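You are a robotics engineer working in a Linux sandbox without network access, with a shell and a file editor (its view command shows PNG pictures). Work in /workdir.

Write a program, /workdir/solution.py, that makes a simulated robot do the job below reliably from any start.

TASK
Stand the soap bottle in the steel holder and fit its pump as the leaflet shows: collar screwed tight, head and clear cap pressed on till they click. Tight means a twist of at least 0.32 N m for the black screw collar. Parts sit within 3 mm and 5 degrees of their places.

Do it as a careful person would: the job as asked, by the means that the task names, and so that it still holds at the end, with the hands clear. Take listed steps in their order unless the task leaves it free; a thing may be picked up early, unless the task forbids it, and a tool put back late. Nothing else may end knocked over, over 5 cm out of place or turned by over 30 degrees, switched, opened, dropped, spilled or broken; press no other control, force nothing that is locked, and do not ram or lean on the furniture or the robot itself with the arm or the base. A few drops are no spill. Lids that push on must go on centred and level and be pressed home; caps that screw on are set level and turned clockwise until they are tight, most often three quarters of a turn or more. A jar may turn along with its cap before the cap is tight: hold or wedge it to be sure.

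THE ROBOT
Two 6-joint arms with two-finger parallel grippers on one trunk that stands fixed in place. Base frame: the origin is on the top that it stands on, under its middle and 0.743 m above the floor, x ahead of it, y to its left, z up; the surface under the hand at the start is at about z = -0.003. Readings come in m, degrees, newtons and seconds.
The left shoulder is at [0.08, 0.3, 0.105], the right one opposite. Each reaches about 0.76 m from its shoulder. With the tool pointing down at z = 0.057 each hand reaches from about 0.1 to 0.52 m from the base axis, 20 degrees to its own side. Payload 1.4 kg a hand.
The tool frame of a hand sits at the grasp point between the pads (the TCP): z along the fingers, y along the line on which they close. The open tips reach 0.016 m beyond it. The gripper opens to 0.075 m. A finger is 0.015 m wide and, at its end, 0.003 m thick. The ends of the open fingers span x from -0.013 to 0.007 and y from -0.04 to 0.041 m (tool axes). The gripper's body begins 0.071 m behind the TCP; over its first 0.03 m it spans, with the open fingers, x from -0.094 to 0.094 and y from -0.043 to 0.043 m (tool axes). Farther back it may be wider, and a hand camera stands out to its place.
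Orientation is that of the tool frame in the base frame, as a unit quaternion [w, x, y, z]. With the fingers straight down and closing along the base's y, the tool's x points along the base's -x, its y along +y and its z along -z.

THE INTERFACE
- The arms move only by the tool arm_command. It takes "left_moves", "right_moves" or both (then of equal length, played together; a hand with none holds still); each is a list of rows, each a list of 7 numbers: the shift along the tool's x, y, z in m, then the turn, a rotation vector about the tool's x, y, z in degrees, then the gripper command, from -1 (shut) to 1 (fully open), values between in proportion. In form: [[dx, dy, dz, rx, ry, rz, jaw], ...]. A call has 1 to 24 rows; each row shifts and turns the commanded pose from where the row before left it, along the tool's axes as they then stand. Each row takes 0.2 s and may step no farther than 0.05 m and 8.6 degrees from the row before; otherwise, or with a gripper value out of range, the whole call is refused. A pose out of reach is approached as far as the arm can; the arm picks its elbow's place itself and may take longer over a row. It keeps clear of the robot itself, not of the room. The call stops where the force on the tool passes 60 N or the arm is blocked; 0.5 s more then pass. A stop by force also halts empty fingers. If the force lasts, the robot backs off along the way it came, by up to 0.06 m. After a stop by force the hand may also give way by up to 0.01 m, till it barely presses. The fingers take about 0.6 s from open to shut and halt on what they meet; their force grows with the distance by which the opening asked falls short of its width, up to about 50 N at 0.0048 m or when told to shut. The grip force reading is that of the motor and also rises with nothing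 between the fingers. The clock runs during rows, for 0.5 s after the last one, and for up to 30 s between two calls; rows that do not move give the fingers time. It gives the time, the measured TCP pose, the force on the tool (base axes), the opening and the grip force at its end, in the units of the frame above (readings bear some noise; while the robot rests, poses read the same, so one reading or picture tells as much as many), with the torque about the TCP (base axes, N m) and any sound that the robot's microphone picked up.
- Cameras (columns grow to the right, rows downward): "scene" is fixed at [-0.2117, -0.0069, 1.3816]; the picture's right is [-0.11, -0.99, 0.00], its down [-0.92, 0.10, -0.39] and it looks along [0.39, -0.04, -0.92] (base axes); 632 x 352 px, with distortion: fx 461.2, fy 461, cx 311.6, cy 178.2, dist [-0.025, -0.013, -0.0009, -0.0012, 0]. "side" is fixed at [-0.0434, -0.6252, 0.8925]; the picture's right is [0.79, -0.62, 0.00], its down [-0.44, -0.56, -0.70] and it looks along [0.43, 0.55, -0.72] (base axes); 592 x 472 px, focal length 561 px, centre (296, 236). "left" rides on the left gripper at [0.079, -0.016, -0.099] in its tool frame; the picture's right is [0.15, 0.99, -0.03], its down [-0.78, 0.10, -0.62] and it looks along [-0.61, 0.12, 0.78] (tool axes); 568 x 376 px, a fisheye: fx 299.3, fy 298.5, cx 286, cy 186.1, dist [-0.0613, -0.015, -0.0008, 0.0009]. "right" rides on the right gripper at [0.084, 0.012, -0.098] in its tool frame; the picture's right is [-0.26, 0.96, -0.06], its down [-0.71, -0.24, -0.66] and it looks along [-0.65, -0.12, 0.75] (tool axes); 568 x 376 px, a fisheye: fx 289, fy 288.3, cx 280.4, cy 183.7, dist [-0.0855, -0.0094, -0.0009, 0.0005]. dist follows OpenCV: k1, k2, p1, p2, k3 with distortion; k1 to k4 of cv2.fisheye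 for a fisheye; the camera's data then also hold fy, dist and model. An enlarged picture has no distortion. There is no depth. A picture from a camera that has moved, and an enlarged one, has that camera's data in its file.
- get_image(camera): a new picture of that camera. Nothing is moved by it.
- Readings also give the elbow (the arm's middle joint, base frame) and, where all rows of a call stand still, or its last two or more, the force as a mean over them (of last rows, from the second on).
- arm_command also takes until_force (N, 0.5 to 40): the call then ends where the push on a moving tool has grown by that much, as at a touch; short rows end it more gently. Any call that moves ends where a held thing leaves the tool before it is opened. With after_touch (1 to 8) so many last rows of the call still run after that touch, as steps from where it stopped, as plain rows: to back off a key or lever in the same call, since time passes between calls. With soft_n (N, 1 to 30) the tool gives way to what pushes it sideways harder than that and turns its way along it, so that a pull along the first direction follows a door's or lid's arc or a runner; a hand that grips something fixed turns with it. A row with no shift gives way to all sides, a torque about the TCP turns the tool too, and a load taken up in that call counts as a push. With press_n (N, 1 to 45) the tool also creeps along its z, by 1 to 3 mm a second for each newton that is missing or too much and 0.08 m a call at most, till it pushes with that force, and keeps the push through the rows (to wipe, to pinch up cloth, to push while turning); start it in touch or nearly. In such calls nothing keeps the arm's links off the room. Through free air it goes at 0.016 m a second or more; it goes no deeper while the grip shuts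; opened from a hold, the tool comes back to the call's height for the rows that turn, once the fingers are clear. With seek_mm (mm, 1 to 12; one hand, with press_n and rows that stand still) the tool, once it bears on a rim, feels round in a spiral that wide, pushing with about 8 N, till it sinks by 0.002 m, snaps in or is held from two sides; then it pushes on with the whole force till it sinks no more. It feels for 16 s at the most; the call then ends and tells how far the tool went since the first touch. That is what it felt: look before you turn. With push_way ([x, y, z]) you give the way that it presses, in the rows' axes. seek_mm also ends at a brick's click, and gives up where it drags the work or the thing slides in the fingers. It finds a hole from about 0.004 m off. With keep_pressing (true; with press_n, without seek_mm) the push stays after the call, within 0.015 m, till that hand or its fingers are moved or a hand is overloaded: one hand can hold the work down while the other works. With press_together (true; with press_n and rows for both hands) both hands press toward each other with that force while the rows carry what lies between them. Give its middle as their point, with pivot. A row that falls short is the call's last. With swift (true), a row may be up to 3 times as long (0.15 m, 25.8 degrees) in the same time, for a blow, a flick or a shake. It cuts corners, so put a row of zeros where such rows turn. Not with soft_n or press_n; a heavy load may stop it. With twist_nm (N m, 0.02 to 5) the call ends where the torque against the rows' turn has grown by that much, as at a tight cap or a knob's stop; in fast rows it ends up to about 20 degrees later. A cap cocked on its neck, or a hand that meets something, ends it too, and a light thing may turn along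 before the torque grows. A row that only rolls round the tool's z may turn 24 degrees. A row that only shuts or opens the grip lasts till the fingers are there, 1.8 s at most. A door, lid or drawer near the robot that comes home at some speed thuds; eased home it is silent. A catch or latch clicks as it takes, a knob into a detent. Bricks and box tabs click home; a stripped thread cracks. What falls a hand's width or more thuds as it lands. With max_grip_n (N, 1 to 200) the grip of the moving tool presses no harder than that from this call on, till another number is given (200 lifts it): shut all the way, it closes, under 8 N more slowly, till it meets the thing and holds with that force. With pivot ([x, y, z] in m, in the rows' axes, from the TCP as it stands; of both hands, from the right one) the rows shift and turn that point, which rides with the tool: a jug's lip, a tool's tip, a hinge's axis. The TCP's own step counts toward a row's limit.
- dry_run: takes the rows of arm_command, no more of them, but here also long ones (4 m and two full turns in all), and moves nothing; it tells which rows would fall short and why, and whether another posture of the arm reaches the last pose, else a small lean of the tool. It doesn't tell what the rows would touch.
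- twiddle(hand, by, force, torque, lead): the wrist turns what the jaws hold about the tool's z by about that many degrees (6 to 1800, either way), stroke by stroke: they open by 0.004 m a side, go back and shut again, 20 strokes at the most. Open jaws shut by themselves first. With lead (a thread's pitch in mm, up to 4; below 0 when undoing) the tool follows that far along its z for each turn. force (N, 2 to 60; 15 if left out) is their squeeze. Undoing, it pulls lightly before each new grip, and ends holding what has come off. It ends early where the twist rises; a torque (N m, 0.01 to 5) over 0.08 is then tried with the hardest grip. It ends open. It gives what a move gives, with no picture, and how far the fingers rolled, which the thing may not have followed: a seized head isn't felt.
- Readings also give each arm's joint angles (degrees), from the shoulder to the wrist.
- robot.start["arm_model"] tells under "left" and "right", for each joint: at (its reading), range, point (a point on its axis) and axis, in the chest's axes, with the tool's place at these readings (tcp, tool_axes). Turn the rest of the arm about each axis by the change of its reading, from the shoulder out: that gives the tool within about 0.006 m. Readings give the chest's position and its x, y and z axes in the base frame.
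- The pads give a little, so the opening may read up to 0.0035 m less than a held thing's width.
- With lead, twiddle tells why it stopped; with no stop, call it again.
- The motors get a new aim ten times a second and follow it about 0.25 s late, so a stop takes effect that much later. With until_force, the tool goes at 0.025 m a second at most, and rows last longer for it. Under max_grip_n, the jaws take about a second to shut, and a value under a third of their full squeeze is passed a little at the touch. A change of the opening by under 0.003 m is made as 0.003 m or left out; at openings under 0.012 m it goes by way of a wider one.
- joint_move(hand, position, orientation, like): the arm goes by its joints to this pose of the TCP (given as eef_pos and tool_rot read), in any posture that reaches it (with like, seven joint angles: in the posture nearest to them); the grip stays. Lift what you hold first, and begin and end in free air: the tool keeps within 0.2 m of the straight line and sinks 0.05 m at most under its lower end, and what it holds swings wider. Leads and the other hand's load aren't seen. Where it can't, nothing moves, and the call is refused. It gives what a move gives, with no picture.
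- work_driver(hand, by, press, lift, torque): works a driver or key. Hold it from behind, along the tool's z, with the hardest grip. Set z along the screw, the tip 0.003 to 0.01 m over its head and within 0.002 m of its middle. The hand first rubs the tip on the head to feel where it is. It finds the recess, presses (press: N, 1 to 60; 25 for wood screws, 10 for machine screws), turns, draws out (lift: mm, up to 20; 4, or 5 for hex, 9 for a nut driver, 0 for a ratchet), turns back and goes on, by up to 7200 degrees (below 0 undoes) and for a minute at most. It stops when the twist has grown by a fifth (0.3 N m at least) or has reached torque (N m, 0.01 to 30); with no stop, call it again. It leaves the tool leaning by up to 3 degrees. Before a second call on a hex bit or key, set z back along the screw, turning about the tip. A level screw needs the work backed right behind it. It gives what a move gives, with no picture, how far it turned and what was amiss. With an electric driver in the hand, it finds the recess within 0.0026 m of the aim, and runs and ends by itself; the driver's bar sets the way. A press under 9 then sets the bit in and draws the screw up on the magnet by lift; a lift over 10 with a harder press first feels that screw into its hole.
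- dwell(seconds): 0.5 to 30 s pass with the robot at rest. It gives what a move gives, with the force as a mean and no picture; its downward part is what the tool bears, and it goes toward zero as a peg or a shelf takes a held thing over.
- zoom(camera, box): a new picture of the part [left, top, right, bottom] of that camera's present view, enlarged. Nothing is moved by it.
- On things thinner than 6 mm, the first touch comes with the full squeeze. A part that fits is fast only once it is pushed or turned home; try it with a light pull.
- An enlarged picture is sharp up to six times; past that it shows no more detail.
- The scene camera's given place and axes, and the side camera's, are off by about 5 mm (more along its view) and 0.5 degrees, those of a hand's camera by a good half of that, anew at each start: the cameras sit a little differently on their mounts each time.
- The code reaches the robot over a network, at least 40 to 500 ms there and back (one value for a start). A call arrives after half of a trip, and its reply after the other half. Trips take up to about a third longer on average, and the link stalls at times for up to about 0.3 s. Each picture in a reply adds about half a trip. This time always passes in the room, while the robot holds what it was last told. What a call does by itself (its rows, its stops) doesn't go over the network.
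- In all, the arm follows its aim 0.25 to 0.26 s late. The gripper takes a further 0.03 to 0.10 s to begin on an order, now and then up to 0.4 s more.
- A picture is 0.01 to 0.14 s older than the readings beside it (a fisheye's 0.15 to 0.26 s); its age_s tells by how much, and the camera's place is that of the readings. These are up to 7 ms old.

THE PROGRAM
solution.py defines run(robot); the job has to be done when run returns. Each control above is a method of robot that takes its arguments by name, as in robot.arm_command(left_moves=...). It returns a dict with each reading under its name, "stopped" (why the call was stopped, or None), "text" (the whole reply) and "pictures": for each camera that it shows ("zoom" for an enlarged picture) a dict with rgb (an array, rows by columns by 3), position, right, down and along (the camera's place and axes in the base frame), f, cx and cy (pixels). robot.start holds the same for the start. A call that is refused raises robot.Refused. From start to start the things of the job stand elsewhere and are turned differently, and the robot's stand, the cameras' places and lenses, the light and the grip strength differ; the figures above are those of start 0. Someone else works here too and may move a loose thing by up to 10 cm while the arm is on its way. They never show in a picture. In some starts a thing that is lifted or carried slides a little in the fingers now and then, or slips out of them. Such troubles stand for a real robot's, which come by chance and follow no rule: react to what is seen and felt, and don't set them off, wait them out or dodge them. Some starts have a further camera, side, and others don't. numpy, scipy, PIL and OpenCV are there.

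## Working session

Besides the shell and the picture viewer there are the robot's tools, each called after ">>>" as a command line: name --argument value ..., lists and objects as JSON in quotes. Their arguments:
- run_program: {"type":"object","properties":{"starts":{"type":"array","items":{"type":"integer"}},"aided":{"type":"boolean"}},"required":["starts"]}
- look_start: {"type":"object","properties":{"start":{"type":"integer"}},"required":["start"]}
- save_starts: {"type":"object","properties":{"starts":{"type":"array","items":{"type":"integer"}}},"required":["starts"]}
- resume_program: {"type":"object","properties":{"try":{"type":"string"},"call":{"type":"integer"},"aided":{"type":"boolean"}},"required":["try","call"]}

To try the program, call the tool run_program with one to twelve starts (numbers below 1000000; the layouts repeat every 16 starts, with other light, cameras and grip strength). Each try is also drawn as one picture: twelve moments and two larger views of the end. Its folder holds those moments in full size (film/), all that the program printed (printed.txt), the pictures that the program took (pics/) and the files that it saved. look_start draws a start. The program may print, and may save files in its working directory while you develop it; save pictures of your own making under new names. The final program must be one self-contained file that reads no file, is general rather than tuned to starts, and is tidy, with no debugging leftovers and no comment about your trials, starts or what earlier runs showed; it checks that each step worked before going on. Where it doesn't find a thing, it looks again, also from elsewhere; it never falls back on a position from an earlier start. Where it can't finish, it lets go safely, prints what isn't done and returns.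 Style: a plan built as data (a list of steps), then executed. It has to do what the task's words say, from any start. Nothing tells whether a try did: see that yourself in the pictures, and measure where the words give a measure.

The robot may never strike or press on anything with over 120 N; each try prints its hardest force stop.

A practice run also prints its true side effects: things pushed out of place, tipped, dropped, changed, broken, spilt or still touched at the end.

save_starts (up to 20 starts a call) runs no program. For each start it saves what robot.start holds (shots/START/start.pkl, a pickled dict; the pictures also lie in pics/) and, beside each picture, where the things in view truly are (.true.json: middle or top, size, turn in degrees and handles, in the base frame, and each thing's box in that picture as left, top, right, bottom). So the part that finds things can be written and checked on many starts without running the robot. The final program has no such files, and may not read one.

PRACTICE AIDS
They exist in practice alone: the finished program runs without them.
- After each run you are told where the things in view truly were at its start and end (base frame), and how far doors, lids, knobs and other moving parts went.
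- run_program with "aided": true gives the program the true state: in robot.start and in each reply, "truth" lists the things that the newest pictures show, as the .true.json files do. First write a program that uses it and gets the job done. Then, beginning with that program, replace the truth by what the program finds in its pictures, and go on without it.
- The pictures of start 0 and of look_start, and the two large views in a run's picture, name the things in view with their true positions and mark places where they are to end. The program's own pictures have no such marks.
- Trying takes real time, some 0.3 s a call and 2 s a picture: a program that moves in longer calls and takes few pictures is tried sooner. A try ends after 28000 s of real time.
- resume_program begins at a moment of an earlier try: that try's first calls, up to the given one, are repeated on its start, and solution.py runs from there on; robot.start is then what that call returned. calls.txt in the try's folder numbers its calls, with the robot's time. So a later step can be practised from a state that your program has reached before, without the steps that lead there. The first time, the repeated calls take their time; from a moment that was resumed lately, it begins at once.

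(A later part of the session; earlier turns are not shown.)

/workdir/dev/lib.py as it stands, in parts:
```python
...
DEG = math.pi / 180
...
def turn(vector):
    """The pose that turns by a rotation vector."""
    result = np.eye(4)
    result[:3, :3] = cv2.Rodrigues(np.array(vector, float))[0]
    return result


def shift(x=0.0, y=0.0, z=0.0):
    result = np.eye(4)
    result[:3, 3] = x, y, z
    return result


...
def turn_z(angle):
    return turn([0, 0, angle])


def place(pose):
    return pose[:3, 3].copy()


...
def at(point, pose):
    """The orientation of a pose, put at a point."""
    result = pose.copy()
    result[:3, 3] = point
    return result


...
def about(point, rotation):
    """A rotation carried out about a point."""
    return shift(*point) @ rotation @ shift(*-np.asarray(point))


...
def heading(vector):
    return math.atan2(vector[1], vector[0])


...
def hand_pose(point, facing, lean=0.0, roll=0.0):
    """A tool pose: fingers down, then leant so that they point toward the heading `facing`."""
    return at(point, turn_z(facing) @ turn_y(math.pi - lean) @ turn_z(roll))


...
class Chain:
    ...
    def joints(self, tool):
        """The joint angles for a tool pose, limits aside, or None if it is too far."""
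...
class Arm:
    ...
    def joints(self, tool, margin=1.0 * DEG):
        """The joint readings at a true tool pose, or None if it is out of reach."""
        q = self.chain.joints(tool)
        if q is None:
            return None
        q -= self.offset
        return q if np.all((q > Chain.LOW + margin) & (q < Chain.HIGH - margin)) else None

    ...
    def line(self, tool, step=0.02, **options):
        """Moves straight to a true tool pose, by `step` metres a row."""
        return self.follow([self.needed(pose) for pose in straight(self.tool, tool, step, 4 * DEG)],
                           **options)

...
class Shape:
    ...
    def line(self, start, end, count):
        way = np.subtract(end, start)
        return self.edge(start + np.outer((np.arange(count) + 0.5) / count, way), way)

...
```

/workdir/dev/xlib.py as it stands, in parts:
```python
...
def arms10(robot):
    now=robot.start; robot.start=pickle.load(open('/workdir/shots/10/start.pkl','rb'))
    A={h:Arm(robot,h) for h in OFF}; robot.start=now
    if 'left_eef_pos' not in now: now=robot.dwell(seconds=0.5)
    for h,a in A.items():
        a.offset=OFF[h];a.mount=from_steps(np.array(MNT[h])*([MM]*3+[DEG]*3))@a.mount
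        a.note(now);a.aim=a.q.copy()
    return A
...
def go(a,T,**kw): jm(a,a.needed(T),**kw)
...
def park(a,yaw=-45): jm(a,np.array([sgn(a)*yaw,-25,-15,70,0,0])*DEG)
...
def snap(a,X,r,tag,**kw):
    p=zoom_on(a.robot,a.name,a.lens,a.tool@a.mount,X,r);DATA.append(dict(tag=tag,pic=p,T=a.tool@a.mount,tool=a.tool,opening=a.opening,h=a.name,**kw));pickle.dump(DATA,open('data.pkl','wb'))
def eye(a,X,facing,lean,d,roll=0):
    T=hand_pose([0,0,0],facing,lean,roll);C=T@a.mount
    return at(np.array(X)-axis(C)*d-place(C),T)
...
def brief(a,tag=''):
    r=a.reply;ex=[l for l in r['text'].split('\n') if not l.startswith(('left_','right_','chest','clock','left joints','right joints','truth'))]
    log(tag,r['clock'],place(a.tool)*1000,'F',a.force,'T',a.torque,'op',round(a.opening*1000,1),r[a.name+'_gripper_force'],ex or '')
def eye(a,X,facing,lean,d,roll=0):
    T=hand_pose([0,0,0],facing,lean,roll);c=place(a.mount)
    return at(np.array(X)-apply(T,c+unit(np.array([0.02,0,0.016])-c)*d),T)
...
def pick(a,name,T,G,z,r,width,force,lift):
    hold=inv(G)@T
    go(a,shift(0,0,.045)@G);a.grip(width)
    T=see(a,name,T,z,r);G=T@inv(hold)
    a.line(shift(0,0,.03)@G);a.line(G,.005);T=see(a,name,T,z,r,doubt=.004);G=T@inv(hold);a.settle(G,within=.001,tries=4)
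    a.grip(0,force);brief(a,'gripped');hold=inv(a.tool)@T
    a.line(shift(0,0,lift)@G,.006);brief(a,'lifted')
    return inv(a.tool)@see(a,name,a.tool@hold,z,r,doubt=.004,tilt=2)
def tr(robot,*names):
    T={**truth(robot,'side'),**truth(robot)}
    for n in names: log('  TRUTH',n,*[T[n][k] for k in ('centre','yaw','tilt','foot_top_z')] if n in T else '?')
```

```bash
cd /workdir && cat dev/xlib.py dev/x5.py dev/show.py build.sh; cat dev/truth.txt | head -40
```

```text
import pickle
np.set_printoptions(precision=2,suppress=True,linewidth=170)
LOG=open('log.txt','w')
def log(*a): print(*a,file=LOG,flush=True)
OFF={'left':np.array([-.63,.45,.2,.06,.75,1.3])*DEG,'right':np.array([-1.7,1.2,-.65,2.3,-.6,-.37])*DEG}
MNT={'left':[-5.48,-2.34,5.76,-.45,-.1,.06],'right':[1.25,-3.19,.56,.37,.11,0]}
def arms10(robot):
    now=robot.start; robot.start=pickle.load(open('/workdir/shots/10/start.pkl','rb'))
    A={h:Arm(robot,h) for h in OFF}; robot.start=now
    if 'left_eef_pos' not in now: now=robot.dwell(seconds=0.5)
    for h,a in A.items():
        a.offset=OFF[h];a.mount=from_steps(np.array(MNT[h])*([MM]*3+[DEG]*3))@a.mount
        a.note(now);a.aim=a.q.copy()
    return A
def jm(a,q,**kw):
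    n=1
    while True:
        P=[a.q+(q-a.q)*i/n for i in range(n+1)];T=[a.chain.tool(x) for x in P];S=np.array([to_steps(inv(x)@y) for x,y in zip(T,T[1:])])
        if norm(S[:,:3],axis=1).max()<0.033 and norm(S[:,3:],axis=1).max()<5.5*DEG: break
        n+=1
    if not a.follow(P[1:],**kw): log('CUT',a.reply['text'][-600:])
def go(a,T,**kw): jm(a,a.needed(T),**kw)
def sgn(a): return 1 if a.name=='right' else -1
def park(a,yaw=-45): jm(a,np.array([sgn(a)*yaw,-25,-15,70,0,0])*DEG)
def rise(a):
    a.line(shift(0,0,0.015)@a.tool); a.line(hand_pose(place(a.tool)+[0,0,.08],0,20*DEG))
DATA=[]
def snap(a,X,r,tag,**kw):
    p=zoom_on(a.robot,a.name,a.lens,a.tool@a.mount,X,r);DATA.append(dict(tag=tag,pic=p,T=a.tool@a.mount,tool=a.tool,opening=a.opening,h=a.name,**kw));pickle.dump(DATA,open('data.pkl','wb'))
def eye(a,X,facing,lean,d,roll=0):
    T=hand_pose([0,0,0],facing,lean,roll);C=T@a.mount
    return at(np.array(X)-axis(C)*d-place(C),T)
def truth(robot,cam='scene'):
    return {t['name'].split()[-1] if 'board' not in t['name'] else t['name']:t for t in robot.get_image(camera=cam)['truth']}
def brief(a,tag=''):
    r=a.reply;ex=[l for l in r['text'].split('\n') if not l.startswith(('left_','right_','chest','clock','left joints','right joints','truth'))]
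    log(tag,r['clock'],place(a.tool)*1000,'F',a.force,'T',a.torque,'op',round(a.opening*1000,1),r[a.name+'_gripper_force'],ex or '')
def eye(a,X,facing,lean,d,roll=0):
    T=hand_pose([0,0,0],facing,lean,roll);c=place(a.mount)
    return at(np.array(X)-apply(T,c+unit(np.array([0.02,0,0.016])-c)*d),T)
MNT={'left':[-4.2,-2.5,5,-.25,.05,0],'right':[2.6,-1.5,-.4,.25,.2,-.1]}
S=0.992
SH=dict(holder=holder_shape(),bottle=bottle_shape(),pump=pump_shape(),collar=collar_shape(),head=head_shape(),cap=cap_shape())
FING=Shape().solid(block((-5,7),(0,2.6),(16,)),block((-28,7),(.8,7.6),(-12,))).solid(block((-28,7),(.8,7.6),(-12,)),block((-75,7),(3,25),(-55,-70)))
def view(a,X,r,tag):
    snap(a,X,r,tag);d=DATA[-1]
    d['riders']=[(Body(FING,inv(a.mount)@np.diag([1,sg,1,1.])@shift(0,a.opening/2,0)),.8*MM) for sg in (1,-1)];v=View(d['pic'],d['T'],d.pop('riders'));d['fits']=[];return v
def locate(v,name,T,doubt=.012,tilt=1,others=()):
    sh=SH[name];m=v.magnification(place(T));size=np.ptp(sh.points,axis=0).max();v.fixtures=[(Body(SH[n],P@scaled(S)),.5*MM) for n,P in others]
    sc,d=slide(v,[Body(sh,T@scaled(S))],doubt*m,max(1,int(size*m/60)));T0=T
    T=shift(*(v.pose[:3,:2]@d/m))@T
    r=fit([v],lambda x:([v.pose],[Body(sh,T@from_steps(x)@scaled(S))]),[doubt/2]*3+[tilt*DEG]*2+[4*DEG],(10,8,8,5,5,3,2,2));T=T@from_steps(r.values)
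    log('  locate',name,'%.2f %.2f'%(sc,r.score),(place(T)-place(T0))*1000,to_steps(T@inv(T0))[3:]/DEG);DATA[-1]['fits'].append((name,T));pickle.dump(DATA,open('data.pkl','wb'));return T
def see(a,name,T,z,r,**kw): return locate(view(a,apply(T,[0,0,z]),r,name),name,T,**kw)
def pick(a,name,T,G,z,r,width,force,lift):
    hold=inv(G)@T
    go(a,shift(0,0,.045)@G);a.grip(width)
    T=see(a,name,T,z,r);G=T@inv(hold)
    a.line(shift(0,0,.03)@G);a.line(G,.005);T=see(a,name,T,z,r,doubt=.004);G=T@inv(hold);a.settle(G,within=.001,tries=4)
    a.grip(0,force);brief(a,'gripped');hold=inv(a.tool)@T
    a.line(shift(0,0,lift)@G,.006);brief(a,'lifted')
    return inv(a.tool)@see(a,name,a.tool@hold,z,r,doubt=.004,tilt=2)
def tr(robot,*names):
    T={**truth(robot,'side'),**truth(robot)}
    for n in names: log('  TRUTH',n,*[T[n][k] for k in ('centre','yaw','tilt','foot_top_z')] if n in T else '?')
def run(robot):
    A=arms10(robot);L,R=A['left'],A['right']
    for a in A.values(): rise(a);park(a,0)
    H=at([.256,-.018,-.01],turn_z(171*DEG));B=at([.358,.14,-.002],turn_z(-110*DEG));P=shift(.348,.202,.098)
    go(R,eye(R,place(H)+[0,0,.1],55*DEG,55*DEG,.26))
    hold=pick(L,'bottle',B,hand_pose(place(B)+[0,0,.08],-110*DEG,5*DEG),.06,.07,.07,20,.04)
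    G=at(place(H)+[0,0,.045],turn_z(-99*DEG))@inv(hold);L.line(G);brief(L)
    for i in range(2):
        v=view(L,place(H)+[0,0,.06],.08,'both');Bh=locate(v,'bottle',L.tool@hold,.004);hold=inv(L.tool)@Bh;H=locate(v,'holder',H,others=[('bottle',Bh)])
        G=H@shift(0,0,.037)@turn_z(90*DEG)@inv(hold);L.line(G,.005);L.settle(G,place(hold));tr(robot,'bottle')
    snap(R,place(H)+[0,0,.08],.08,'side')
    L.line(shift(0,0,-.04)@G,.004,until_force=8,free=False);brief(L,'down');tr(robot,'bottle')
    L.grip(.075);brief(L,'open');tr(robot,'bottle','holder');L.line(shift(0,0,.06)@L.tool);park(L,0)
    snap(R,place(H)+[0,0,.06],.07,'side');snap(R,place(H)+[0,0,.095],.04,'side')
    hold=pick(L,'pump',P,hand_pose(place(P)+[-.005,0,.024],-20*DEG,35*DEG),.02,.04,.05,20,.115)
    G=at(place(H)+[0,0,.22],turn_z(-40*DEG))@inv(hold);L.line(G);brief(L)
    snap(R,place(H)+[0,0,.17],.08,'side');snap(R,place(H)+[0,0,.21],.035,'side');snap(L,place(H)+[0,0,.17],.07,'own')
    pickle.dump((H,hold),open('/workdir/dev/state.pkl','wb'))
import sys,pickle; sys.path.insert(0,'dev')
import numpy as np
from mont import mont
D=pickle.load(open(sys.argv[1]+'/data.pkl','rb'));tags=sys.argv[5:]
def bright(im):
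    return (255*np.clip(im/np.percentile(im,99.5),0,1)**0.7).astype(np.uint8)
from geo import *
import lib
FING=Shape().solid(block((-5,7),(0,2.6),(16,)),block((-28,7),(.8,7.6),(-12,))).solid(block((-28,7),(.8,7.6),(-12,)),block((-75,7),(3,25),(-55,-70)))
mont([draw(View(d['pic'],d['T']),[Body(getattr(lib,n+'_shape')(),T@scaled(.992)) for n,T in d.get('fits',[])])[::-1,::-1] for d in D if not tags or d['tag'] in tags],sys.argv[2],int(sys.argv[3]),float(sys.argv[4]))
#!/bin/sh
# concatenates src/*.py (and any experiment files given) into solution.py
cd /workdir; python3 - "$@" <<'PY'
import sys,glob
parts=[open(f).read().strip('\n') for f in sorted(glob.glob('src/*.py'))]
open('dev/lib.py','w').write('\n\n\n'.join(parts)+'\n')
open('solution.py','w').write('\n\n\n'.join(parts+[open(f).read().strip('\n') for f in sys.argv[1:]])+'\n')
PY
python3 -m py_compile solution.py
start 0 ['scene', 'right', 'left', 'side'] [-0.2117 -0.0069  1.3816] (352, 632, 3) (376, 568, 3) [0.3986, 0.2996, 0.1172] [0.3979, -0.295, 0.1202]
    black screw collar [0.41, -0.272, 0.018] [0.039, 0.039, 0.027] 59.0 0 [0.005, 0.031] {}
    bottle board [0.326, 0.21, 0.053] [0.148, 0.178, 0.112] -85.0 0 [-0.003, 0.109] {}
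    cap board [0.349, -0.264, 0.001] [0.143, 0.172, 0.008] -57.0 0 [-0.003, 0.005] {}
    clear cap [0.459, -0.188, 0.016] [0.039, 0.039, 0.051] 15.0 90 [-0.011, 0.043] {}
    foaming pump [0.367, 0.249, 0.079] [0.03, 0.03, 0.141] -65.0 0 [0.009, 0.15] {}
    hand soap bottle [0.352, 0.167, 0.059] [0.045, 0.045, 0.109] 123.0 0 [0.005, 0.113] {}
    pump leaflet [0.588, -0.317, 0.132] [0.428, 0.196, 0.27] -84.0 0 [-0.003, 0.267] {}
    steel holder [0.275, -0.044, 0.013] [0.109, 0.109, 0.033] 173.0 0 [-0.003, 0.03] {}
    white pump head [0.319, -0.281, 0.016] [0.021, 0.025, 0.022] -8.0 0 [0.005, 0.026] {}
start 1 ['scene', 'right', 'left', 'side'] [0.1805 0.0277 1.1535] (352, 632, 3) (376, 568, 3) [0.3947, 0.2949, 0.1175] [0.3969, -0.2946, 0.1223]
    black screw collar [0.387, -0.196, 0.02] [0.037, 0.037, 0.026] 173.0 0 [0.007, 0.033] {}
    bottle board [0.37, 0.152, 0.054] [0.144, 0.173, 0.109] -92.0 0 [-0.001, 0.108] {}
    cap board [0.339, -0.243, 0.003] [0.148, 0.178, 0.008] -95.0 0 [-0.001, 0.007] {}
    clear cap [0.258, -0.29, 0.026] [0.037, 0.037, 0.05] 170.0 90 [0.007, 0.045] {}
    foaming pump [0.414, 0.184, 0.08] [0.029, 0.029, 0.137] 6.0 0 [0.011, 0.148] {}
    hand soap bottle [0.396, 0.092, 0.06] [0.044, 0.044, 0.106] -167.0 0 [0.007, 0.113] {}
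    pump leaflet [0.55, -0.424, 0.126] [0.401, 0.184, 0.253] -87.0 0 [-0.001, 0.253] {}
    steel holder [0.336, -0.064, 0.015] [0.106, 0.106, 0.032] -175.0 0 [-0.001, 0.031] {}
    white pump head [0.217, -0.164, 0.01] [0.02, 0.025, 0.021] -117.0 0 [-0.001, 0.02] {}
start 2 ['scene', 'right', 'left', 'side'] [-0.1976 -0.1151  1.3696] (352, 632, 3) (376, 568, 3) [0.3957, 0.2949, 0.1155] [0.3981, -0.2939, 0.1204]
    black screw collar [0.237, -0.155, 0.007] [0.036, 0.036, 0.025] -178.0 14 [-0.011, 0.026] {}
    bottle board [0.369, 0.145, 0.044] [0.14, 0.167, 0.105] -100.0 0 [-0.009, 0.096] {}
    cap board [0.293, -0.261, -0.005] [0.15, 0.176, 0.007] -121.0 0 [-0.009, -0.002] {}
    clear cap [0.185, -0.198, 0.009] [0.036, 0.036, 0.048] 76.0 90 [-0.011, 0.029] {}
    foaming pump [0.416, 0.17, 0.069] [0.028, 0.028, 0.133] -89.0 0 [0.002, 0.135] {}
    hand soap bottle [0.336, 0.203, 0.05] [0.043, 0.043, 0.102] 54.0 0 [-0.002, 0.101] {}
    pump leaflet [0.563, -0.413, 0.114] [0.389, 0.178, 0.246] -98.0 0 [-0.009, 0.237] {}
    steel holder [0.351, -0.006, 0.006] [0.102, 0.102, 0.031] -74.0 0 [-0.009, 0.022] {}
    white pump head [0.324, -0.214, 0.009] [0.02, 0.024, 0.02] 141.0 0 [-0.002, 0.019] {}
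start 3 ['scene', 'right', 'left', 'side'] [-0.1633  0.1737  1.3125] (352, 632, 3) (376, 568, 3) [0.3983, 0.2946, 0.1186] [0.3992, -0.2943, 0.1208]
    black screw collar [0.324, -0.324, 0.014] [0.037, 0.037, 0.026] -112.0 0 [0.001, 0.027] {}
    bottle board [0.336, 0.181, 0.048] [0.143, 0.172, 0.108] -89.0 0 [-0.006, 0.102] {}
    cap board [0.31, -0.314, -0.002] [0.139, 0.17, 0.008] -89.0 0 [-0.006, 0.001] {}
    clear cap [0.188, -0.305, 0.012] [0.037, 0.037, 0.05] 0.0 90 [-0.006, 0.031] {}
    foaming pump [0.379, 0.215, 0.074] [0.029, 0.029, 0.137] -2.0 0 [0.005, 0.142] {}
    hand soap bottle [0.398, 0.126, 0.054] [0.044, 0.044, 0.105] -74.0 0 [0.001, 0.107] {}
    pump leaflet [0.533, -0.291, 0.135] [0.447, 0.205, 0.282] -95.0 0 [-0.006, 0.276] {}
    steel holder [0.347, -0.025, 0.01] [0.105, 0.105, 0.032] -172.0 0 [-0.006, 0.025] {}
    white pump head [0.385, -0.228, 0.004] [0.02, 0.025, 0.021] 2.0 90 [-0.008, 0.016] {}
```

```bash
cd /workdir && sed -n 41,160p dev/truth.txt | grep -v "board" | cut -c1-120; cat runs/009_start10/log.txt; cat runs/009_start10/calls.txt | tail -30; cat dev/geo.py dev/mont.py
```

```text
start 4 ['scene', 'right', 'left', 'side'] [0.2943 0.1093 1.0819] (352, 632, 3) (376, 568, 3) [0.3993, 0.2947, 0.1129] [
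    black screw collar [0.253, -0.311, 0.012] [0.037, 0.037, 0.026] -106.0 0 [-0.001, 0.025] {}
    clear cap [0.34, -0.309, 0.018] [0.037, 0.037, 0.05] 85.0 90 [-0.001, 0.036] {}
    foaming pump [0.287, 0.14, 0.071] [0.029, 0.029, 0.137] 82.0 0 [0.003, 0.14] {}
    hand soap bottle [0.34, 0.076, 0.052] [0.044, 0.044, 0.105] -168.0 0 [-0.001, 0.104] {}
    pump leaflet [0.507, -0.356, 0.128] [0.432, 0.198, 0.273] -91.0 0 [-0.009, 0.264] {}
    steel holder [0.254, -0.098, 0.007] [0.105, 0.105, 0.032] -3.0 0 [-0.009, 0.023] {}
    white pump head [0.283, -0.347, 0.01] [0.02, 0.025, 0.021] 135.0 0 [-0.001, 0.02] {}
start 5 ['scene', 'right', 'left', 'side'] [-0.2548  0.0378  1.3863] (352, 632, 3) (376, 568, 3) [0.3964, 0.2944, 0.1254
    black screw collar [0.221, -0.213, 0.015] [0.038, 0.038, 0.026] -38.0 0 [0.002, 0.028] {}
    clear cap [0.317, -0.22, 0.021] [0.038, 0.038, 0.051] -17.0 90 [0.002, 0.04] {}
    foaming pump [0.371, 0.209, 0.075] [0.029, 0.029, 0.14] -115.0 0 [0.005, 0.145] {}
    hand soap bottle [0.317, 0.114, 0.055] [0.045, 0.045, 0.107] 4.0 0 [0.001, 0.109] {}
    pump leaflet [0.509, -0.394, 0.131] [0.435, 0.2, 0.275] -82.0 0 [-0.006, 0.269] {}
    steel holder [0.269, -0.022, 0.01] [0.107, 0.107, 0.032] -45.0 0 [-0.006, 0.026] {}
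    white pump head [0.294, -0.299, 0.012] [0.02, 0.025, 0.021] 9.0 0 [0.002, 0.023] {}
start 6 ['scene', 'right', 'left', 'side'] [0.0471 0.1486 1.0665] (352, 632, 3) (376, 568, 3) [0.3992, 0.294, 0.1129] [0
    black screw collar [0.223, -0.276, 0.021] [0.039, 0.039, 0.027] 145.0 0 [0.007, 0.034] {}
    clear cap [0.303, -0.338, 0.026] [0.039, 0.039, 0.051] 80.0 90 [0.007, 0.046] {}
    foaming pump [0.387, 0.162, 0.082] [0.03, 0.03, 0.142] -25.0 0 [0.011, 0.153] {}
    hand soap bottle [0.318, 0.104, 0.062] [0.046, 0.046, 0.109] -115.0 0 [0.007, 0.116] {}
    pump leaflet [0.546, -0.339, 0.14] [0.445, 0.204, 0.281] -91.0 0 [0.0, 0.281] {}
    steel holder [0.319, -0.071, 0.016] [0.109, 0.109, 0.033] 158.0 0 [0.0, 0.032] {}
    white pump head [0.265, -0.331, 0.018] [0.021, 0.025, 0.022] -179.0 0 [0.007, 0.029] {}
start 7 ['scene', 'right', 'left', 'side'] [ 0.1372 -0.0305  1.0924] (352, 632, 3) (376, 568, 3) [0.3976, 0.2939, 0.1151
    black screw collar [0.34, -0.281, 0.018] [0.036, 0.036, 0.025] 177.0 0 [0.006, 0.031] {}
    clear cap [0.249, -0.304, 0.024] [0.036, 0.036, 0.048] -20.0 90 [0.006, 0.042] {}
    foaming pump [0.351, 0.181, 0.075] [0.028, 0.028, 0.132] -14.0 0 [0.009, 0.141] {}
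    hand soap bottle [0.356, 0.115, 0.056] [0.043, 0.043, 0.102] 127.0 0 [0.005, 0.107] {}
    pump leaflet [0.556, -0.378, 0.123] [0.397, 0.182, 0.251] -86.0 0 [-0.002, 0.249] {}
    steel holder [0.361, -0.139, 0.013] [0.102, 0.102, 0.031] 38.0 0 [-0.002, 0.028] {}
    white pump head [0.428, -0.333, 0.008] [0.019, 0.024, 0.02] -151.0 0 [-0.002, 0.018] {}
start 8 ['scene', 'right', 'left', 'side'] [-0.1892 -0.0025  1.3981] (352, 632, 3) (376, 568, 3) [0.3917, 0.2944, 0.1175
    black screw collar [0.311, -0.26, 0.011] [0.037, 0.037, 0.026] 169.0 0 [-0.001, 0.024] {}
    clear cap [0.259, -0.226, 0.017] [0.037, 0.037, 0.049] 63.0 90 [-0.001, 0.036] {}
    foaming pump [0.301, 0.216, 0.07] [0.028, 0.028, 0.135] 29.0 0 [0.002, 0.137] {}
    hand soap bottle [0.246, 0.171, 0.05] [0.043, 0.043, 0.104] -15.0 0 [-0.002, 0.102] {}
    pump leaflet [0.501, -0.293, 0.116] [0.396, 0.182, 0.25] -87.0 0 [-0.009, 0.241] {}
    steel holder [0.264, -0.043, 0.007] [0.104, 0.104, 0.031] 123.0 0 [-0.009, 0.022] {}
    white pump head [0.151, -0.245, 0.002] [0.02, 0.024, 0.021] -84.0 71 [-0.013, 0.016] {}
start 9 ['scene', 'right', 'left', 'side'] [0.0034 0.0949 1.1028] (352, 632, 3) (376, 568, 3) [0.3969, 0.2945, 0.1197] [
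    black screw collar [0.175, -0.284, 0.017] [0.037, 0.037, 0.026] -109.0 0 [0.004, 0.03] {}
    clear cap [0.312, -0.385, 0.015] [0.037, 0.037, 0.05] 96.0 90 [-0.003, 0.034] {}
    foaming pump [0.326, 0.066, 0.077] [0.029, 0.029, 0.137] 89.0 0 [0.008, 0.145] {}
    hand soap bottle [0.22, 0.036, 0.057] [0.044, 0.044, 0.106] -141.0 0 [0.004, 0.11] {}
    pump leaflet [0.48, -0.461, 0.134] [0.435, 0.199, 0.275] -96.0 0 [-0.003, 0.271] {}
    steel holder [0.286, -0.126, 0.012] [0.106, 0.106, 0.032] 142.0 0 [-0.003, 0.028] {}
    white pump head [0.239, -0.34, 0.015] [0.02, 0.025, 0.021] -2.0 0 [0.004, 0.025] {}
start 10 ['scene', 'right', 'left', 'side'] [-0.0343  0.0561  1.0507] (352, 632, 3) (376, 568, 3) [0.3973, 0.2946, 0.114
    black screw collar [0.325, -0.275, 0.011] [0.037, 0.037, 0.026] 64.0 0 [-0.002, 0.024] {}
    clear cap [0.223, -0.261, 0.016] [0.037, 0.037, 0.05] 108.0 90 [-0.002, 0.035] {}
    foaming pump [0.348, 0.202, 0.07] [0.029, 0.029, 0.137] -2.0 0 [0.002, 0.138] {}
    hand soap bottle [0.358, 0.14, 0.05] [0.044, 0.044, 0.105] -110.0 0 [-0.002, 0.103] {}
    pump leaflet [0.517, -0.305, 0.121] [0.414, 0.19, 0.262] -88.0 0 [-0.01, 0.252] {}
    steel holder [0.256, -0.018, 0.006] [0.105, 0.105, 0.032] 171.0 0 [-0.01, 0.022] {}
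    white pump head [0.266, -0.172, 0.008] [0.02, 0.025, 0.021] -69.0 0 [-0.002, 0.019] {}
start 11 ['scene', 'right', 'left', 'side'] [ 0.2482 -0.244   1.4834] (352, 632, 3) (376, 568, 3) [0.3954, 0.2944, 0.116
    black screw collar [0.245, -0.379, 0.004] [0.039, 0.039, 0.027] -121.0 0 [-0.01, 0.017] {}
    clear cap [0.366, -0.348, 0.017] [0.039, 0.039, 0.052] 16.0 90 [-0.002, 0.037] {}
    foaming pump [0.428, 0.145, 0.073] [0.03, 0.03, 0.142] 174.0 0 [0.002, 0.144] {}
    hand soap bottle [0.338, 0.067, 0.053] [0.046, 0.046, 0.109] -57.0 0 [-0.002, 0.107] {}
    pump leaflet [0.584, -0.407, 0.133] [0.454, 0.208, 0.287] -87.0 0 [-0.01, 0.277] {}
    steel holder [0.337, -0.092, 0.006] [0.109, 0.109, 0.033] 167.0 0 [-0.01, 0.023] {}
    white pump head [0.414, -0.267, 0.009] [0.021, 0.025, 0.022] -167.0 0 [-0.002, 0.02] {}
start 12 ['scene', 'right', 'left', 'side'] [-0.0416 -0.0811  1.0512] (352, 632, 3) (376, 568, 3) [0.3965, 0.2942, 0.118
    black screw collar [0.339, -0.227, 0.013] [0.039, 0.039, 0.027] -164.0 0 [0.0, 0.026] {}
    clear cap [0.381, -0.158, 0.011] [0.039, 0.039, 0.051] -17.0 90 [-0.016, 0.038] {}
    foaming pump [0.335, 0.276, 0.074] [0.03, 0.03, 0.141] 55.0 0 [0.003, 0.145] {}
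    hand soap bottle [0.285, 0.15, 0.054] [0.045, 0.045, 0.109] 38.0 0 [0.0, 0.108] {}
    pump leaflet [0.512, -0.33, 0.135] [0.454, 0.208, 0.287] -93.0 0 [-0.008, 0.279] {}
    steel holder [0.32, 0.05, 0.008] [0.109, 0.109, 0.033] -9.0 0 [-0.008, 0.024] {}
    white pump head [0.292, -0.081, 0.003] [0.021, 0.025, 0.022] -144.0 0 [-0.008, 0.013] {}
start 13 ['scene', 'right', 'left', 'side'] [ 0.3927 -0.1419  1.0831] (352, 632, 3) (376, 568, 3) [0.387, 0.2209, 0.1282
    black screw collar [0.268, -0.084, 0.007] [0.039, 0.039, 0.027] 178.0 0 [-0.006, 0.02] {}
    clear cap [0.387, -0.205, 0.012] [0.039, 0.039, 0.052] -1.0 90 [-0.01, 0.035] {}
    foaming pump [0.323, 0.283, 0.076] [0.03, 0.03, 0.142] 116.0 0 [0.005, 0.147] {}
    hand soap bottle [0.265, 0.292, 0.056] [0.046, 0.046, 0.109] 135.0 0 [0.001, 0.11] {}
    pump leaflet [0.562, -0.222, 0.12] [0.4, 0.183, 0.253] -84.0 0 [-0.006, 0.246] {}
    steel holder [0.266, 0.004, 0.01] [0.109, 0.109, 0.033] -128.0 0 [-0.006, 0.026] {}
    white pump head [0.194, -0.214, 0.012] [0.021, 0.025, 0.022] 90.0 0 [0.002, 0.023] {}
start 14 ['scene', 'right', 'left', 'side'] [-0.0329 -0.0922  1.0167] (352, 632, 3) (376, 568, 3) [0.3876, 0.221, 0.1289
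    black screw collar [0.404, -0.162, 0.02] [0.036, 0.036, 0.025] -104.0 0 [0.007, 0.033] {}
    clear cap [0.447, -0.132, 0.026] [0.036, 0.036, 0.048] 133.0 90 [0.007, 0.044] {}
    foaming pump [0.16, 0.192, 0.077] [0.028, 0.028, 0.133] -112.0 0 [0.011, 0.144] {}
    hand soap bottle [0.023, 0.114, 0.054] [0.043, 0.043, 0.102] 11.0 12 [0.0, 0.109] {}
    pump leaflet [0.687, -0.121, 0.138] [0.439, 0.201, 0.278] -52.0 0 [0.0, 0.277] {}
    steel holder [0.346, -0.034, 0.015] [0.102, 0.102, 0.031] 23.0 0 [0.0, 0.03] {}
    white pump head [0.432, -0.218, 0.018] [0.02, 0.024, 0.02] 2.0 0 [0.007, 0.028] {}
start 15 ['scene', 'right', 'left', 'side'] [ 0.2269 -0.3482  1.4925] (352, 632, 3) (376, 568, 3) [0.3944, 0.2948, 0.119
    black screw collar [0.226, -0.37, 0.012] [0.039, 0.039, 0.027] -147.0 0 [-0.001, 0.026] {}
    clear cap [0.282, -0.338, 0.018] [0.039, 0.039, 0.052] 117.0 90 [-0.001, 0.038] {}
    foaming pump [0.355, 0.139, 0.074] [0.03, 0.03, 0.142] 85.0 0 [0.003, 0.145] {}
    hand soap bottle [0.349, 0.044, 0.054] [0.046, 0.046, 0.11] -57.0 0 [-0.001, 0.109] {}
    pump leaflet [0.556, -0.461, 0.114] [0.389, 0.178, 0.246] -95.0 0 [-0.009, 0.237] {}
    steel holder [0.257, -0.112, 0.007] [0.11, 0.11, 0.033] 40.0 0 [-0.009, 0.024] {}
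    white pump head [0.365, -0.327, 0.01] [0.021, 0.026, 0.022] -60.0 0 [-0.001, 0.021] {}
  locate bottle 0.41 0.56 [-2.41  0.17 -3.11] [0.55 0.5  0.32]
  locate bottle 0.47 0.56 [ 0.06  0.48 -0.55] [ 0.36  0.06 -0.85]
gripped 25.0 [355.96 139.87  73.46] F [-6.5  3.2  0.2] T [-0.03 -0.13  0.09] op 43.2 16.2 
lifted 26.9 [356.39 139.54 108.44] F [ 2.8 -1.1 -3.1] T [ 0.   -0.11 -0.02] op 43.2 16.3 
  locate bottle 0.45 0.53 [-1.29 -0.08  0.63] [ 0.23  0.33 -0.06]
 29.6 [254.94 -17.57 113.84] F [-3.1  6.9 -4.2] T [-0.11  0.   -0.06] op 43.2 16.5 
  locate bottle 0.50 0.54 [-0.04  0.13 -0.15] [ 0.15  0.03 -0.44]
  locate holder 0.56 0.74 [-2.91 -0.69  2.26] [ 0.05  0.07 -0.21]
  TRUTH bottle [0.256, -0.018, 0.081] -99.0 0 [0.028, 0.134]
  locate bottle 0.47 0.53 [-0.09  0.06 -0.01] [ 0.03  0.04 -0.11]
  locate holder 0.59 0.75 [0.92 0.76 0.03] [-0.02  0.03 -0.16]
  TRUTH bottle [0.256, -0.018, 0.081] -99.0 0 [0.028, 0.134]
down 40.0 [253.09 -16.75 103.05] F [-2.   2.6 -2.4] T [ 0.01 -0.05  0.  ] op 43.2 15.8 ["stopped in row 3 (left hand): the force on the tool changed by as much as was asked; the commanded pose now lies on the row's line, as far along as the tool got"]
  TRUTH bottle [0.255, -0.017, 0.076] -99.0 0 [0.023, 0.129]
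open 41.2 [253.29 -16.75 103.05] F [-1.   1.6 -3. ] T [-0.02 -0.01 -0.01] op 75.1 0.0 
  TRUTH bottle [0.256, -0.018, 0.053] -99.0 0 [0.001, 0.106]
  TRUTH holder [0.256, -0.018, 0.006] 171.0 0 [-0.01, 0.022]
13 21.6 s zoom
14 22.4 s arm_command
15 25.0 s arm_command
16 26.9 s arm_command
17 27.0 s zoom
18 29.6 s arm_command
19 29.7 s zoom
20 30.7 s arm_command
21 31.5 s arm_command
22 32.2 s arm_command
23 33.0 s arm_command
24 33.8 s arm_command
25 34.5 s arm_command
26 35.3 s arm_command
27 36.0 s arm_command
28 36.8 s arm_command
29 37.6 s arm_command
30 37.6 s get_image
31 37.7 s get_image
32 37.8 s zoom
33 38.6 s arm_command
34 38.7 s get_image
35 38.8 s get_image
36 38.9 s zoom
37 40.0 s arm_command
38 40.1 s get_image
39 40.2 s get_image
40 41.2 s arm_command
41 41.2 s get_image
42 41.3 s get_image
import sys,pickle; sys.path.insert(0,'dev')
from lib import *
from mont import mont
np.set_printoptions(precision=2,suppress=True,linewidth=190)
def draw(view,bodies,cam=None,im=None,col=(255,0,0)):
    cam=view.pose if cam is None else cam
    if im is None: im=(255*np.clip(view.rgb/np.percentile(view.rgb,99.7),0,1)**0.8).astype(np.uint8)
    for b in bodies:
        P,D=visible_edges(b,place(cam),bodies,view.screens(cam))
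        for u in lens_pixels(view.lens,apply(inv(cam)@b.frame,P)):
            if np.abs(u).max()<3000: cv2.circle(im,tuple(np.round(u*8).astype(int)),9,col,-1,cv2.LINE_AA,3)
    return im
def octo(a,c,z): return np.array([[a,a-c,z],[a-c,a,z],[c-a,a,z],[-a,a-c,z],[-a,c-a,z],[c-a,-a,z],[a-c,-a,z],[a,c-a,z]])
def holder(g): return Shape().lathe((g[0],g[1]),(g[0],g[2]),(g[3],32)).loop(oblong(g[4],g[4],32),12).loop(oblong(g[5],g[5],g[6]),2)
def collar(g): return Shape().lathe((g[0],g[1]),(g[0],g[2])).lathe((g[3],g[4]),(g[5],g[6])).lathe((g[7],g[8]),(g[7],g[9]),(g[10],26)).circle(g[11],26)
def head(g):
    s=Shape().lathe((g[0],g[1]),(g[0],g[2]),(g[3],21));x,y,z0,z1=g[4:8]
    s.solid(block((0,x),(-y,y),(z0,z1))).loop(np.array([[x,y,z0],[x,y,z1],[x,-y,z1],[x,-y,z0]]),5)
    for yy in (y,-y):
        for z in (z0,z1): s.line(np.array([10,yy,z]),np.array([x-.5,yy,z]),4)
    return s
def pump(g): return Shape().lathe((g[0],g[1]),(g[0],g[2])).lathe((g[3],g[4]),(g[3],g[5]),(g[6],g[7])).lathe((g[8],g[9]),(g[8],g[10]),(g[11],40.5))
def cap(g): return Shape(False).lathe((g[0],0),(g[0],g[1])).circle(g[2],0)
def bottle(g):
    a,c,z1,a2,z2,r,ri,lw,l0,l1=g[:10];s=Shape().solid(octo(a,c,1),octo(a,c,z1),octo(a2,c,z2)).lathe((r,z2),(r,106)).circle(ri,106)
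    for p in octo(a,c,0): s.line(p+[0,0,5],p+[0,0,z1-2],14)
    for k in range(4):
        R=turn_z(k*90*DEG)
        for aa,z in ((a,z1),(a2,z2),(a,g[10])): s.line(*apply(R,[[aa,-17,z],[aa,17,z]]),8)
        s.loop(apply(R,[[a+.1,-lw,l0],[a+.1,lw,l0],[a+.1,lw,l1],[a+.1,-lw,l1]]),10)
    return s
def solve(name,make,g,items,s=0.995,fixed=(0,),tilt=1):
    g=np.array(g,float);g0=g.copy();sp=[5*MM]*3+[tilt*DEG]*2+[3*DEG];V=[]
    for v,T in items:
        sh=make(g);m=v.magnification(place(T));size=np.ptp(sh.points,axis=0).max()
        sc,d=slide(v,[Body(sh,T@scaled(s))],0.012*m,max(1,int(size*m/60)))
        T=shift(*(v.pose[:3,:2]@d/m))@T
        r=fit([v],lambda x:([v.pose],[Body(sh,T@from_steps(x)@scaled(s))]),sp,(10,8,8,5,5,3));V.append([v,T,r.values,r.score])
    for it,reach in enumerate((5,5,4,4,3,3,2,2)):
        sh=make(g);shs=[make(g+e*.01) for e in np.eye(len(g))];pr=np.ones(len(g))*.3;pr[list(fixed)]=1e6;A=np.diag(pr);b=-A@(g-g0)
        for e in V:
            v,T,x,_=e;r=fit([v],lambda x:([v.pose],[Body(sh,T@from_steps(x)@scaled(s))]),sp,(reach,),x);e[2:]=r.values,r.score;x=r.values
            F=T@from_steps(x)@scaled(s);eye=apply(inv(F),place(v.pose));P,Dn=sh.outline(eye)
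            ok=~sh.hides(P,eye,-.15*MM) if sh.opaque else np.ones(len(P),bool)
            for o,mg in v.screens(v.pose): ok&=~o.shape.hides(apply(inv(o.frame)@F,P),apply(inv(o.frame),place(v.pose)),mg)
            u,n=edge_pixels(v.lens,inv(v.pose)@F,P[ok],Dn[ok]);d,c=v.nearest_edges(u,n,reach)
            f=lambda sh,x:((v.pixels(apply(T@from_steps(x)@scaled(s),sh.outline(eye)[0][ok]))-u)*n).sum(1)
            Jx=np.array([f(sh,x+1e-3*st)/1e-3 for st in np.diag(sp)]).T;Jg=np.array([f(o,x)/.01 for o in shs]).T
            W=np.sqrt(c/(1+(d/(.35*reach))**2))/2;Jx=np.r_[Jx*W[:,None],np.eye(6)];Jg=np.r_[Jg*W[:,None],np.zeros((6,len(g)))];d=np.r_[d*W,-x/sp]
            Pm=np.eye(len(d))-Jx@np.linalg.pinv(Jx);A+=Jg.T@Pm@Jg;b+=Jg.T@Pm@d
        g=g+np.linalg.solve(A,b)
    print(name,g,'\n   sd',np.sqrt(np.diag(inv(A))),'scores',np.array([e[3] for e in V]),'depth%',np.array([100*(norm(place(e[1]@from_steps(e[2]))-place(e[0].pose))/norm(place(e[1])-place(e[0].pose))-1) for e in V]))
    return [draw(v,[Body(sh,T@from_steps(x)@scaled(s))])[::-1,::-1] for v,T,x,_ in V]
if __name__=='__main__':
    D=pickle.load(open('runs/008_start10/data.pkl','rb'));ims=[]
    it=lambda n,T:[(View(d['pic'],d['T']),T) for d in D if d['tag']==n]
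    ims+=solve('holder',holder,[53,3.5,30.5,51.5,24.5,22.5,32],it('holder',at([.256,-.018,-.01],turn_z(171*DEG))))[-1:]
    ims+=solve('collar',collar,[18.7,1,15,18.4,17,17.5,18,16.1,18.5,25,15.3,9.6],it('collar',shift(.325,-.275,-.002)))[-1:]
    ims+=solve('head',head,[10,.8,20,9,14.5,3.8,14,20],it('head',at([.266,-.172,-.002],turn_z(-159*DEG))))[1:2]
    ims+=solve('pump',pump,[14.5,.3,2.7,8.4,4,24.7,7.4,26,3.7,26.5,39.5,2.8],it('pump',shift(.348,.202,.098)),tilt=3)[-3:-2]
    ims+=solve('bottle',bottle,[22,2,88,20,90,14.5,11.6,17,27,77,2],it('bottle',at([.358,.14,-.002],turn_z(-110*DEG))))[-2:-1]
    for f in (108,288): o=solve('cap',cap,[18.7,49.5,17],it('cap',at([.223,-.261,.016],turn_z(f*DEG)@turn_y(90*DEG))@shift(0,0,-.025)),tilt=3)[:1]
    mont([ims[1],ims[4]]+o,'v/a.png',3,0.9)
import sys
from PIL import Image, ImageDraw
def mont(files,out,cols=3,scale=1.0,crop=None,label=True):
    ims=[Image.open(f).convert('RGB') if isinstance(f,str) else Image.fromarray(f) for f in files]
    if crop: ims=[i.crop((int(i.width/2-crop*i.height/2),0,int(i.width/2+crop*i.height/2),i.height)) for i in ims]
    ims=[i.resize((int(i.width*scale),int(i.height*scale)),Image.LANCZOS) for i in ims]
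    w=max(i.width for i in ims);h=max(i.height for i in ims)
    cols=min(cols,len(ims))
    W=Image.new('RGB',(w*cols,h*((len(ims)+cols-1)//cols)))
    d=ImageDraw.Draw(W)
    for k,i in enumerate(ims):
        W.paste(i,((k%cols)*w,(k//cols)*h))
        if label and isinstance(files[k],str): d.text(((k%cols)*w+3,(k//cols)*h+3),files[k].split('/')[-1],fill=(255,255,0))
    W.save(out)
if __name__=='__main__':
    mont(sys.argv[4:],sys.argv[1],int(sys.argv[2]),float(sys.argv[3]))
```

View /workdir/start0/pics/000_side.png

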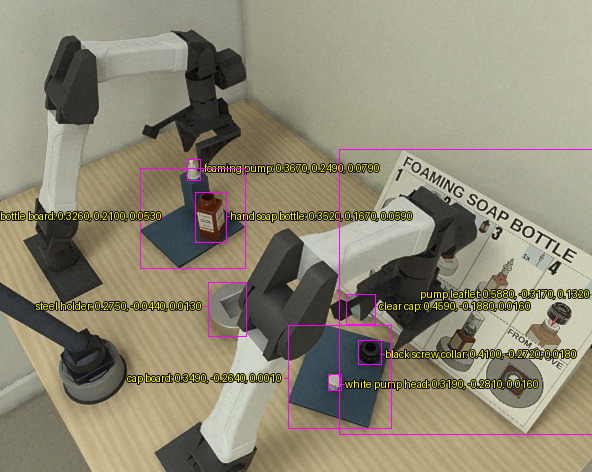

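```bash
cd /workdir && cat >> dev/xlib.py <<'EOF'
def leanto(T,deg,base):
    """lean a tool pose outward about its TCP"""
    f=heading(place(T)-base);return about(place(T),turn(np.array([math.sin(f),-math.cos(f),0])*deg*DEG))@T
def up(a,dz,step=.01):
    for d in range(0,50,3):
        T=leanto(shift(0,0,dz)@a.tool,d,a.chain.base)
        if a.joints(T,3*DEG) is not None: return a.line(T,step)
def save(**kw):
    try: s=pickle.load(open('/workdir/dev/state.pkl','rb'))
    except Exception: s={}
    s.update(kw);pickle.dump(s,open('/workdir/dev/state.pkl','wb'))
def load(*k):
    s=pickle.load(open('/workdir/dev/state.pkl','rb'));return [s[x] for x in k]
EOF
cat > dev/x6.py <<'EOF'
def run(robot):
    A=arms10(robot);L,R=A['left'],A['right']
    H=at([.254,-.018,-.008],turn_z(171*DEG));P=shift(.348,.202,.098)
    up(L,.03);up(L,.05);park(L,0)
    snap(R,place(H)+[0,0,.06],.07,'side');snap(R,place(H)+[0,0,.095],.04,'side')
    hold=pick(L,'pump',P,hand_pose(place(P)+[-.005,0,.024],-20*DEG,35*DEG),.02,.04,.05,20,.115)
    G=at(place(H)+[0,0,.235],turn_z(-40*DEG))@inv(hold);L.line(G);brief(L)
    snap(R,place(H)+[0,0,.17],.09,'side');snap(L,place(H)+[0,0,.17],.07,'own')
    go(R,eye(R,place(H)+[0,0,.2],55*DEG,60*DEG,.24))
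    snap(R,place(H)+[0,0,.19],.09,'side');snap(R,place(H)+[0,0,.23],.04,'side');snap(R,place(H)+[0,0,.15],.04,'side')
    tr(robot,'pump')
    save(H=H,hold=hold)
EOF
./build.sh dev/xlib.py dev/x6.py
```

```text
(no output)
```

>>> resume_program --try "009_start10" --call 40 --aided true

```text
start 10: the program ran to its end; ended at 71 s after 27 calls; force stops 0; side effects: pump engine is still touched; picture: runs/010_start10/film.png
truly, at the start (base frame, m): steel holder middle [0.256, -0.018, 0.006], turned 171.0 degrees; hand soap bottle middle [0.358, 0.14, 0.05], turned -110.0 degrees; foaming pump middle [0.348, 0.202, 0.07], turned -2.0 degrees; black screw collar middle [0.325, -0.275, 0.011], turned 64.0 degrees; white pump head middle [0.266, -0.172, 0.008], turned -69.0 degrees; clear cap middle [0.223, -0.261, 0.016], turned 108.0 degrees; pump leaflet middle [0.517, -0.305, 0.121], turned -88.0 degrees; bottle board middle [0.306, 0.167, 0.044], turned -88.0 degrees; cap board middle [0.264, -0.235, -0.006], turned -71.0 degrees
truly, at the end (base frame, m): steel holder middle [0.256, -0.018, 0.006], turned 171.0 degrees; hand soap bottle middle [0.256, -0.018, 0.053], turned -99.0 degrees; foaming pump middle [0.253, -0.018, 0.197], turned -42.0 degrees; black screw collar middle [0.325, -0.275, 0.011], turned 64.0 degrees; white pump head middle [0.266, -0.172, 0.008], turned -69.0 degrees; clear cap middle [0.223, -0.261, 0.016], turned 108.0 degrees; cap board middle [0.264, -0.235, -0.006], turned -71.0 degrees; bottle board middle [0.305, 0.166, 0.044], turned -88.0 degrees; pump leaflet middle [0.517, -0.305, 0.121], turned -88.0 degrees
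```

```bash
cd /workdir && cat runs/010_start10/log.txt; python3 dev/show.py runs/010_start10 v/a.png 4 0.75 side own
```

```text
  locate pump 0.57 0.76 [-0.44 -0.62 -2.32] [ 0.19  0.03 -0.  ]
  locate pump 0.46 0.78 [ 0.23 -0.12 -0.53] [0.19 0.1  0.  ]
gripped 61.5 [342.87 200.79 118.26] F [-1.4  0.8  0.3] T [-0.06 -0.02 -0.01] op 16.2 16.1 
lifted 66.1 [342.86 199.88 230.8 ] F [-1.8  1.4 -4. ] T [ 0.   -0.08 -0.04] op 16.2 16.6 
  locate pump 0.42 0.75 [-0.37 -1.65  0.7 ] [ 0.48 -0.07 -0.01]
 69.2 [251.15 -13.81 249.26] F [-4.1  5.1 -7.7] T [-0.04 -0.11  0.14] op 16.2 15.9 
  TRUTH pump [0.253, -0.018, 0.197] -42.0 1 [0.129, 0.266]
```

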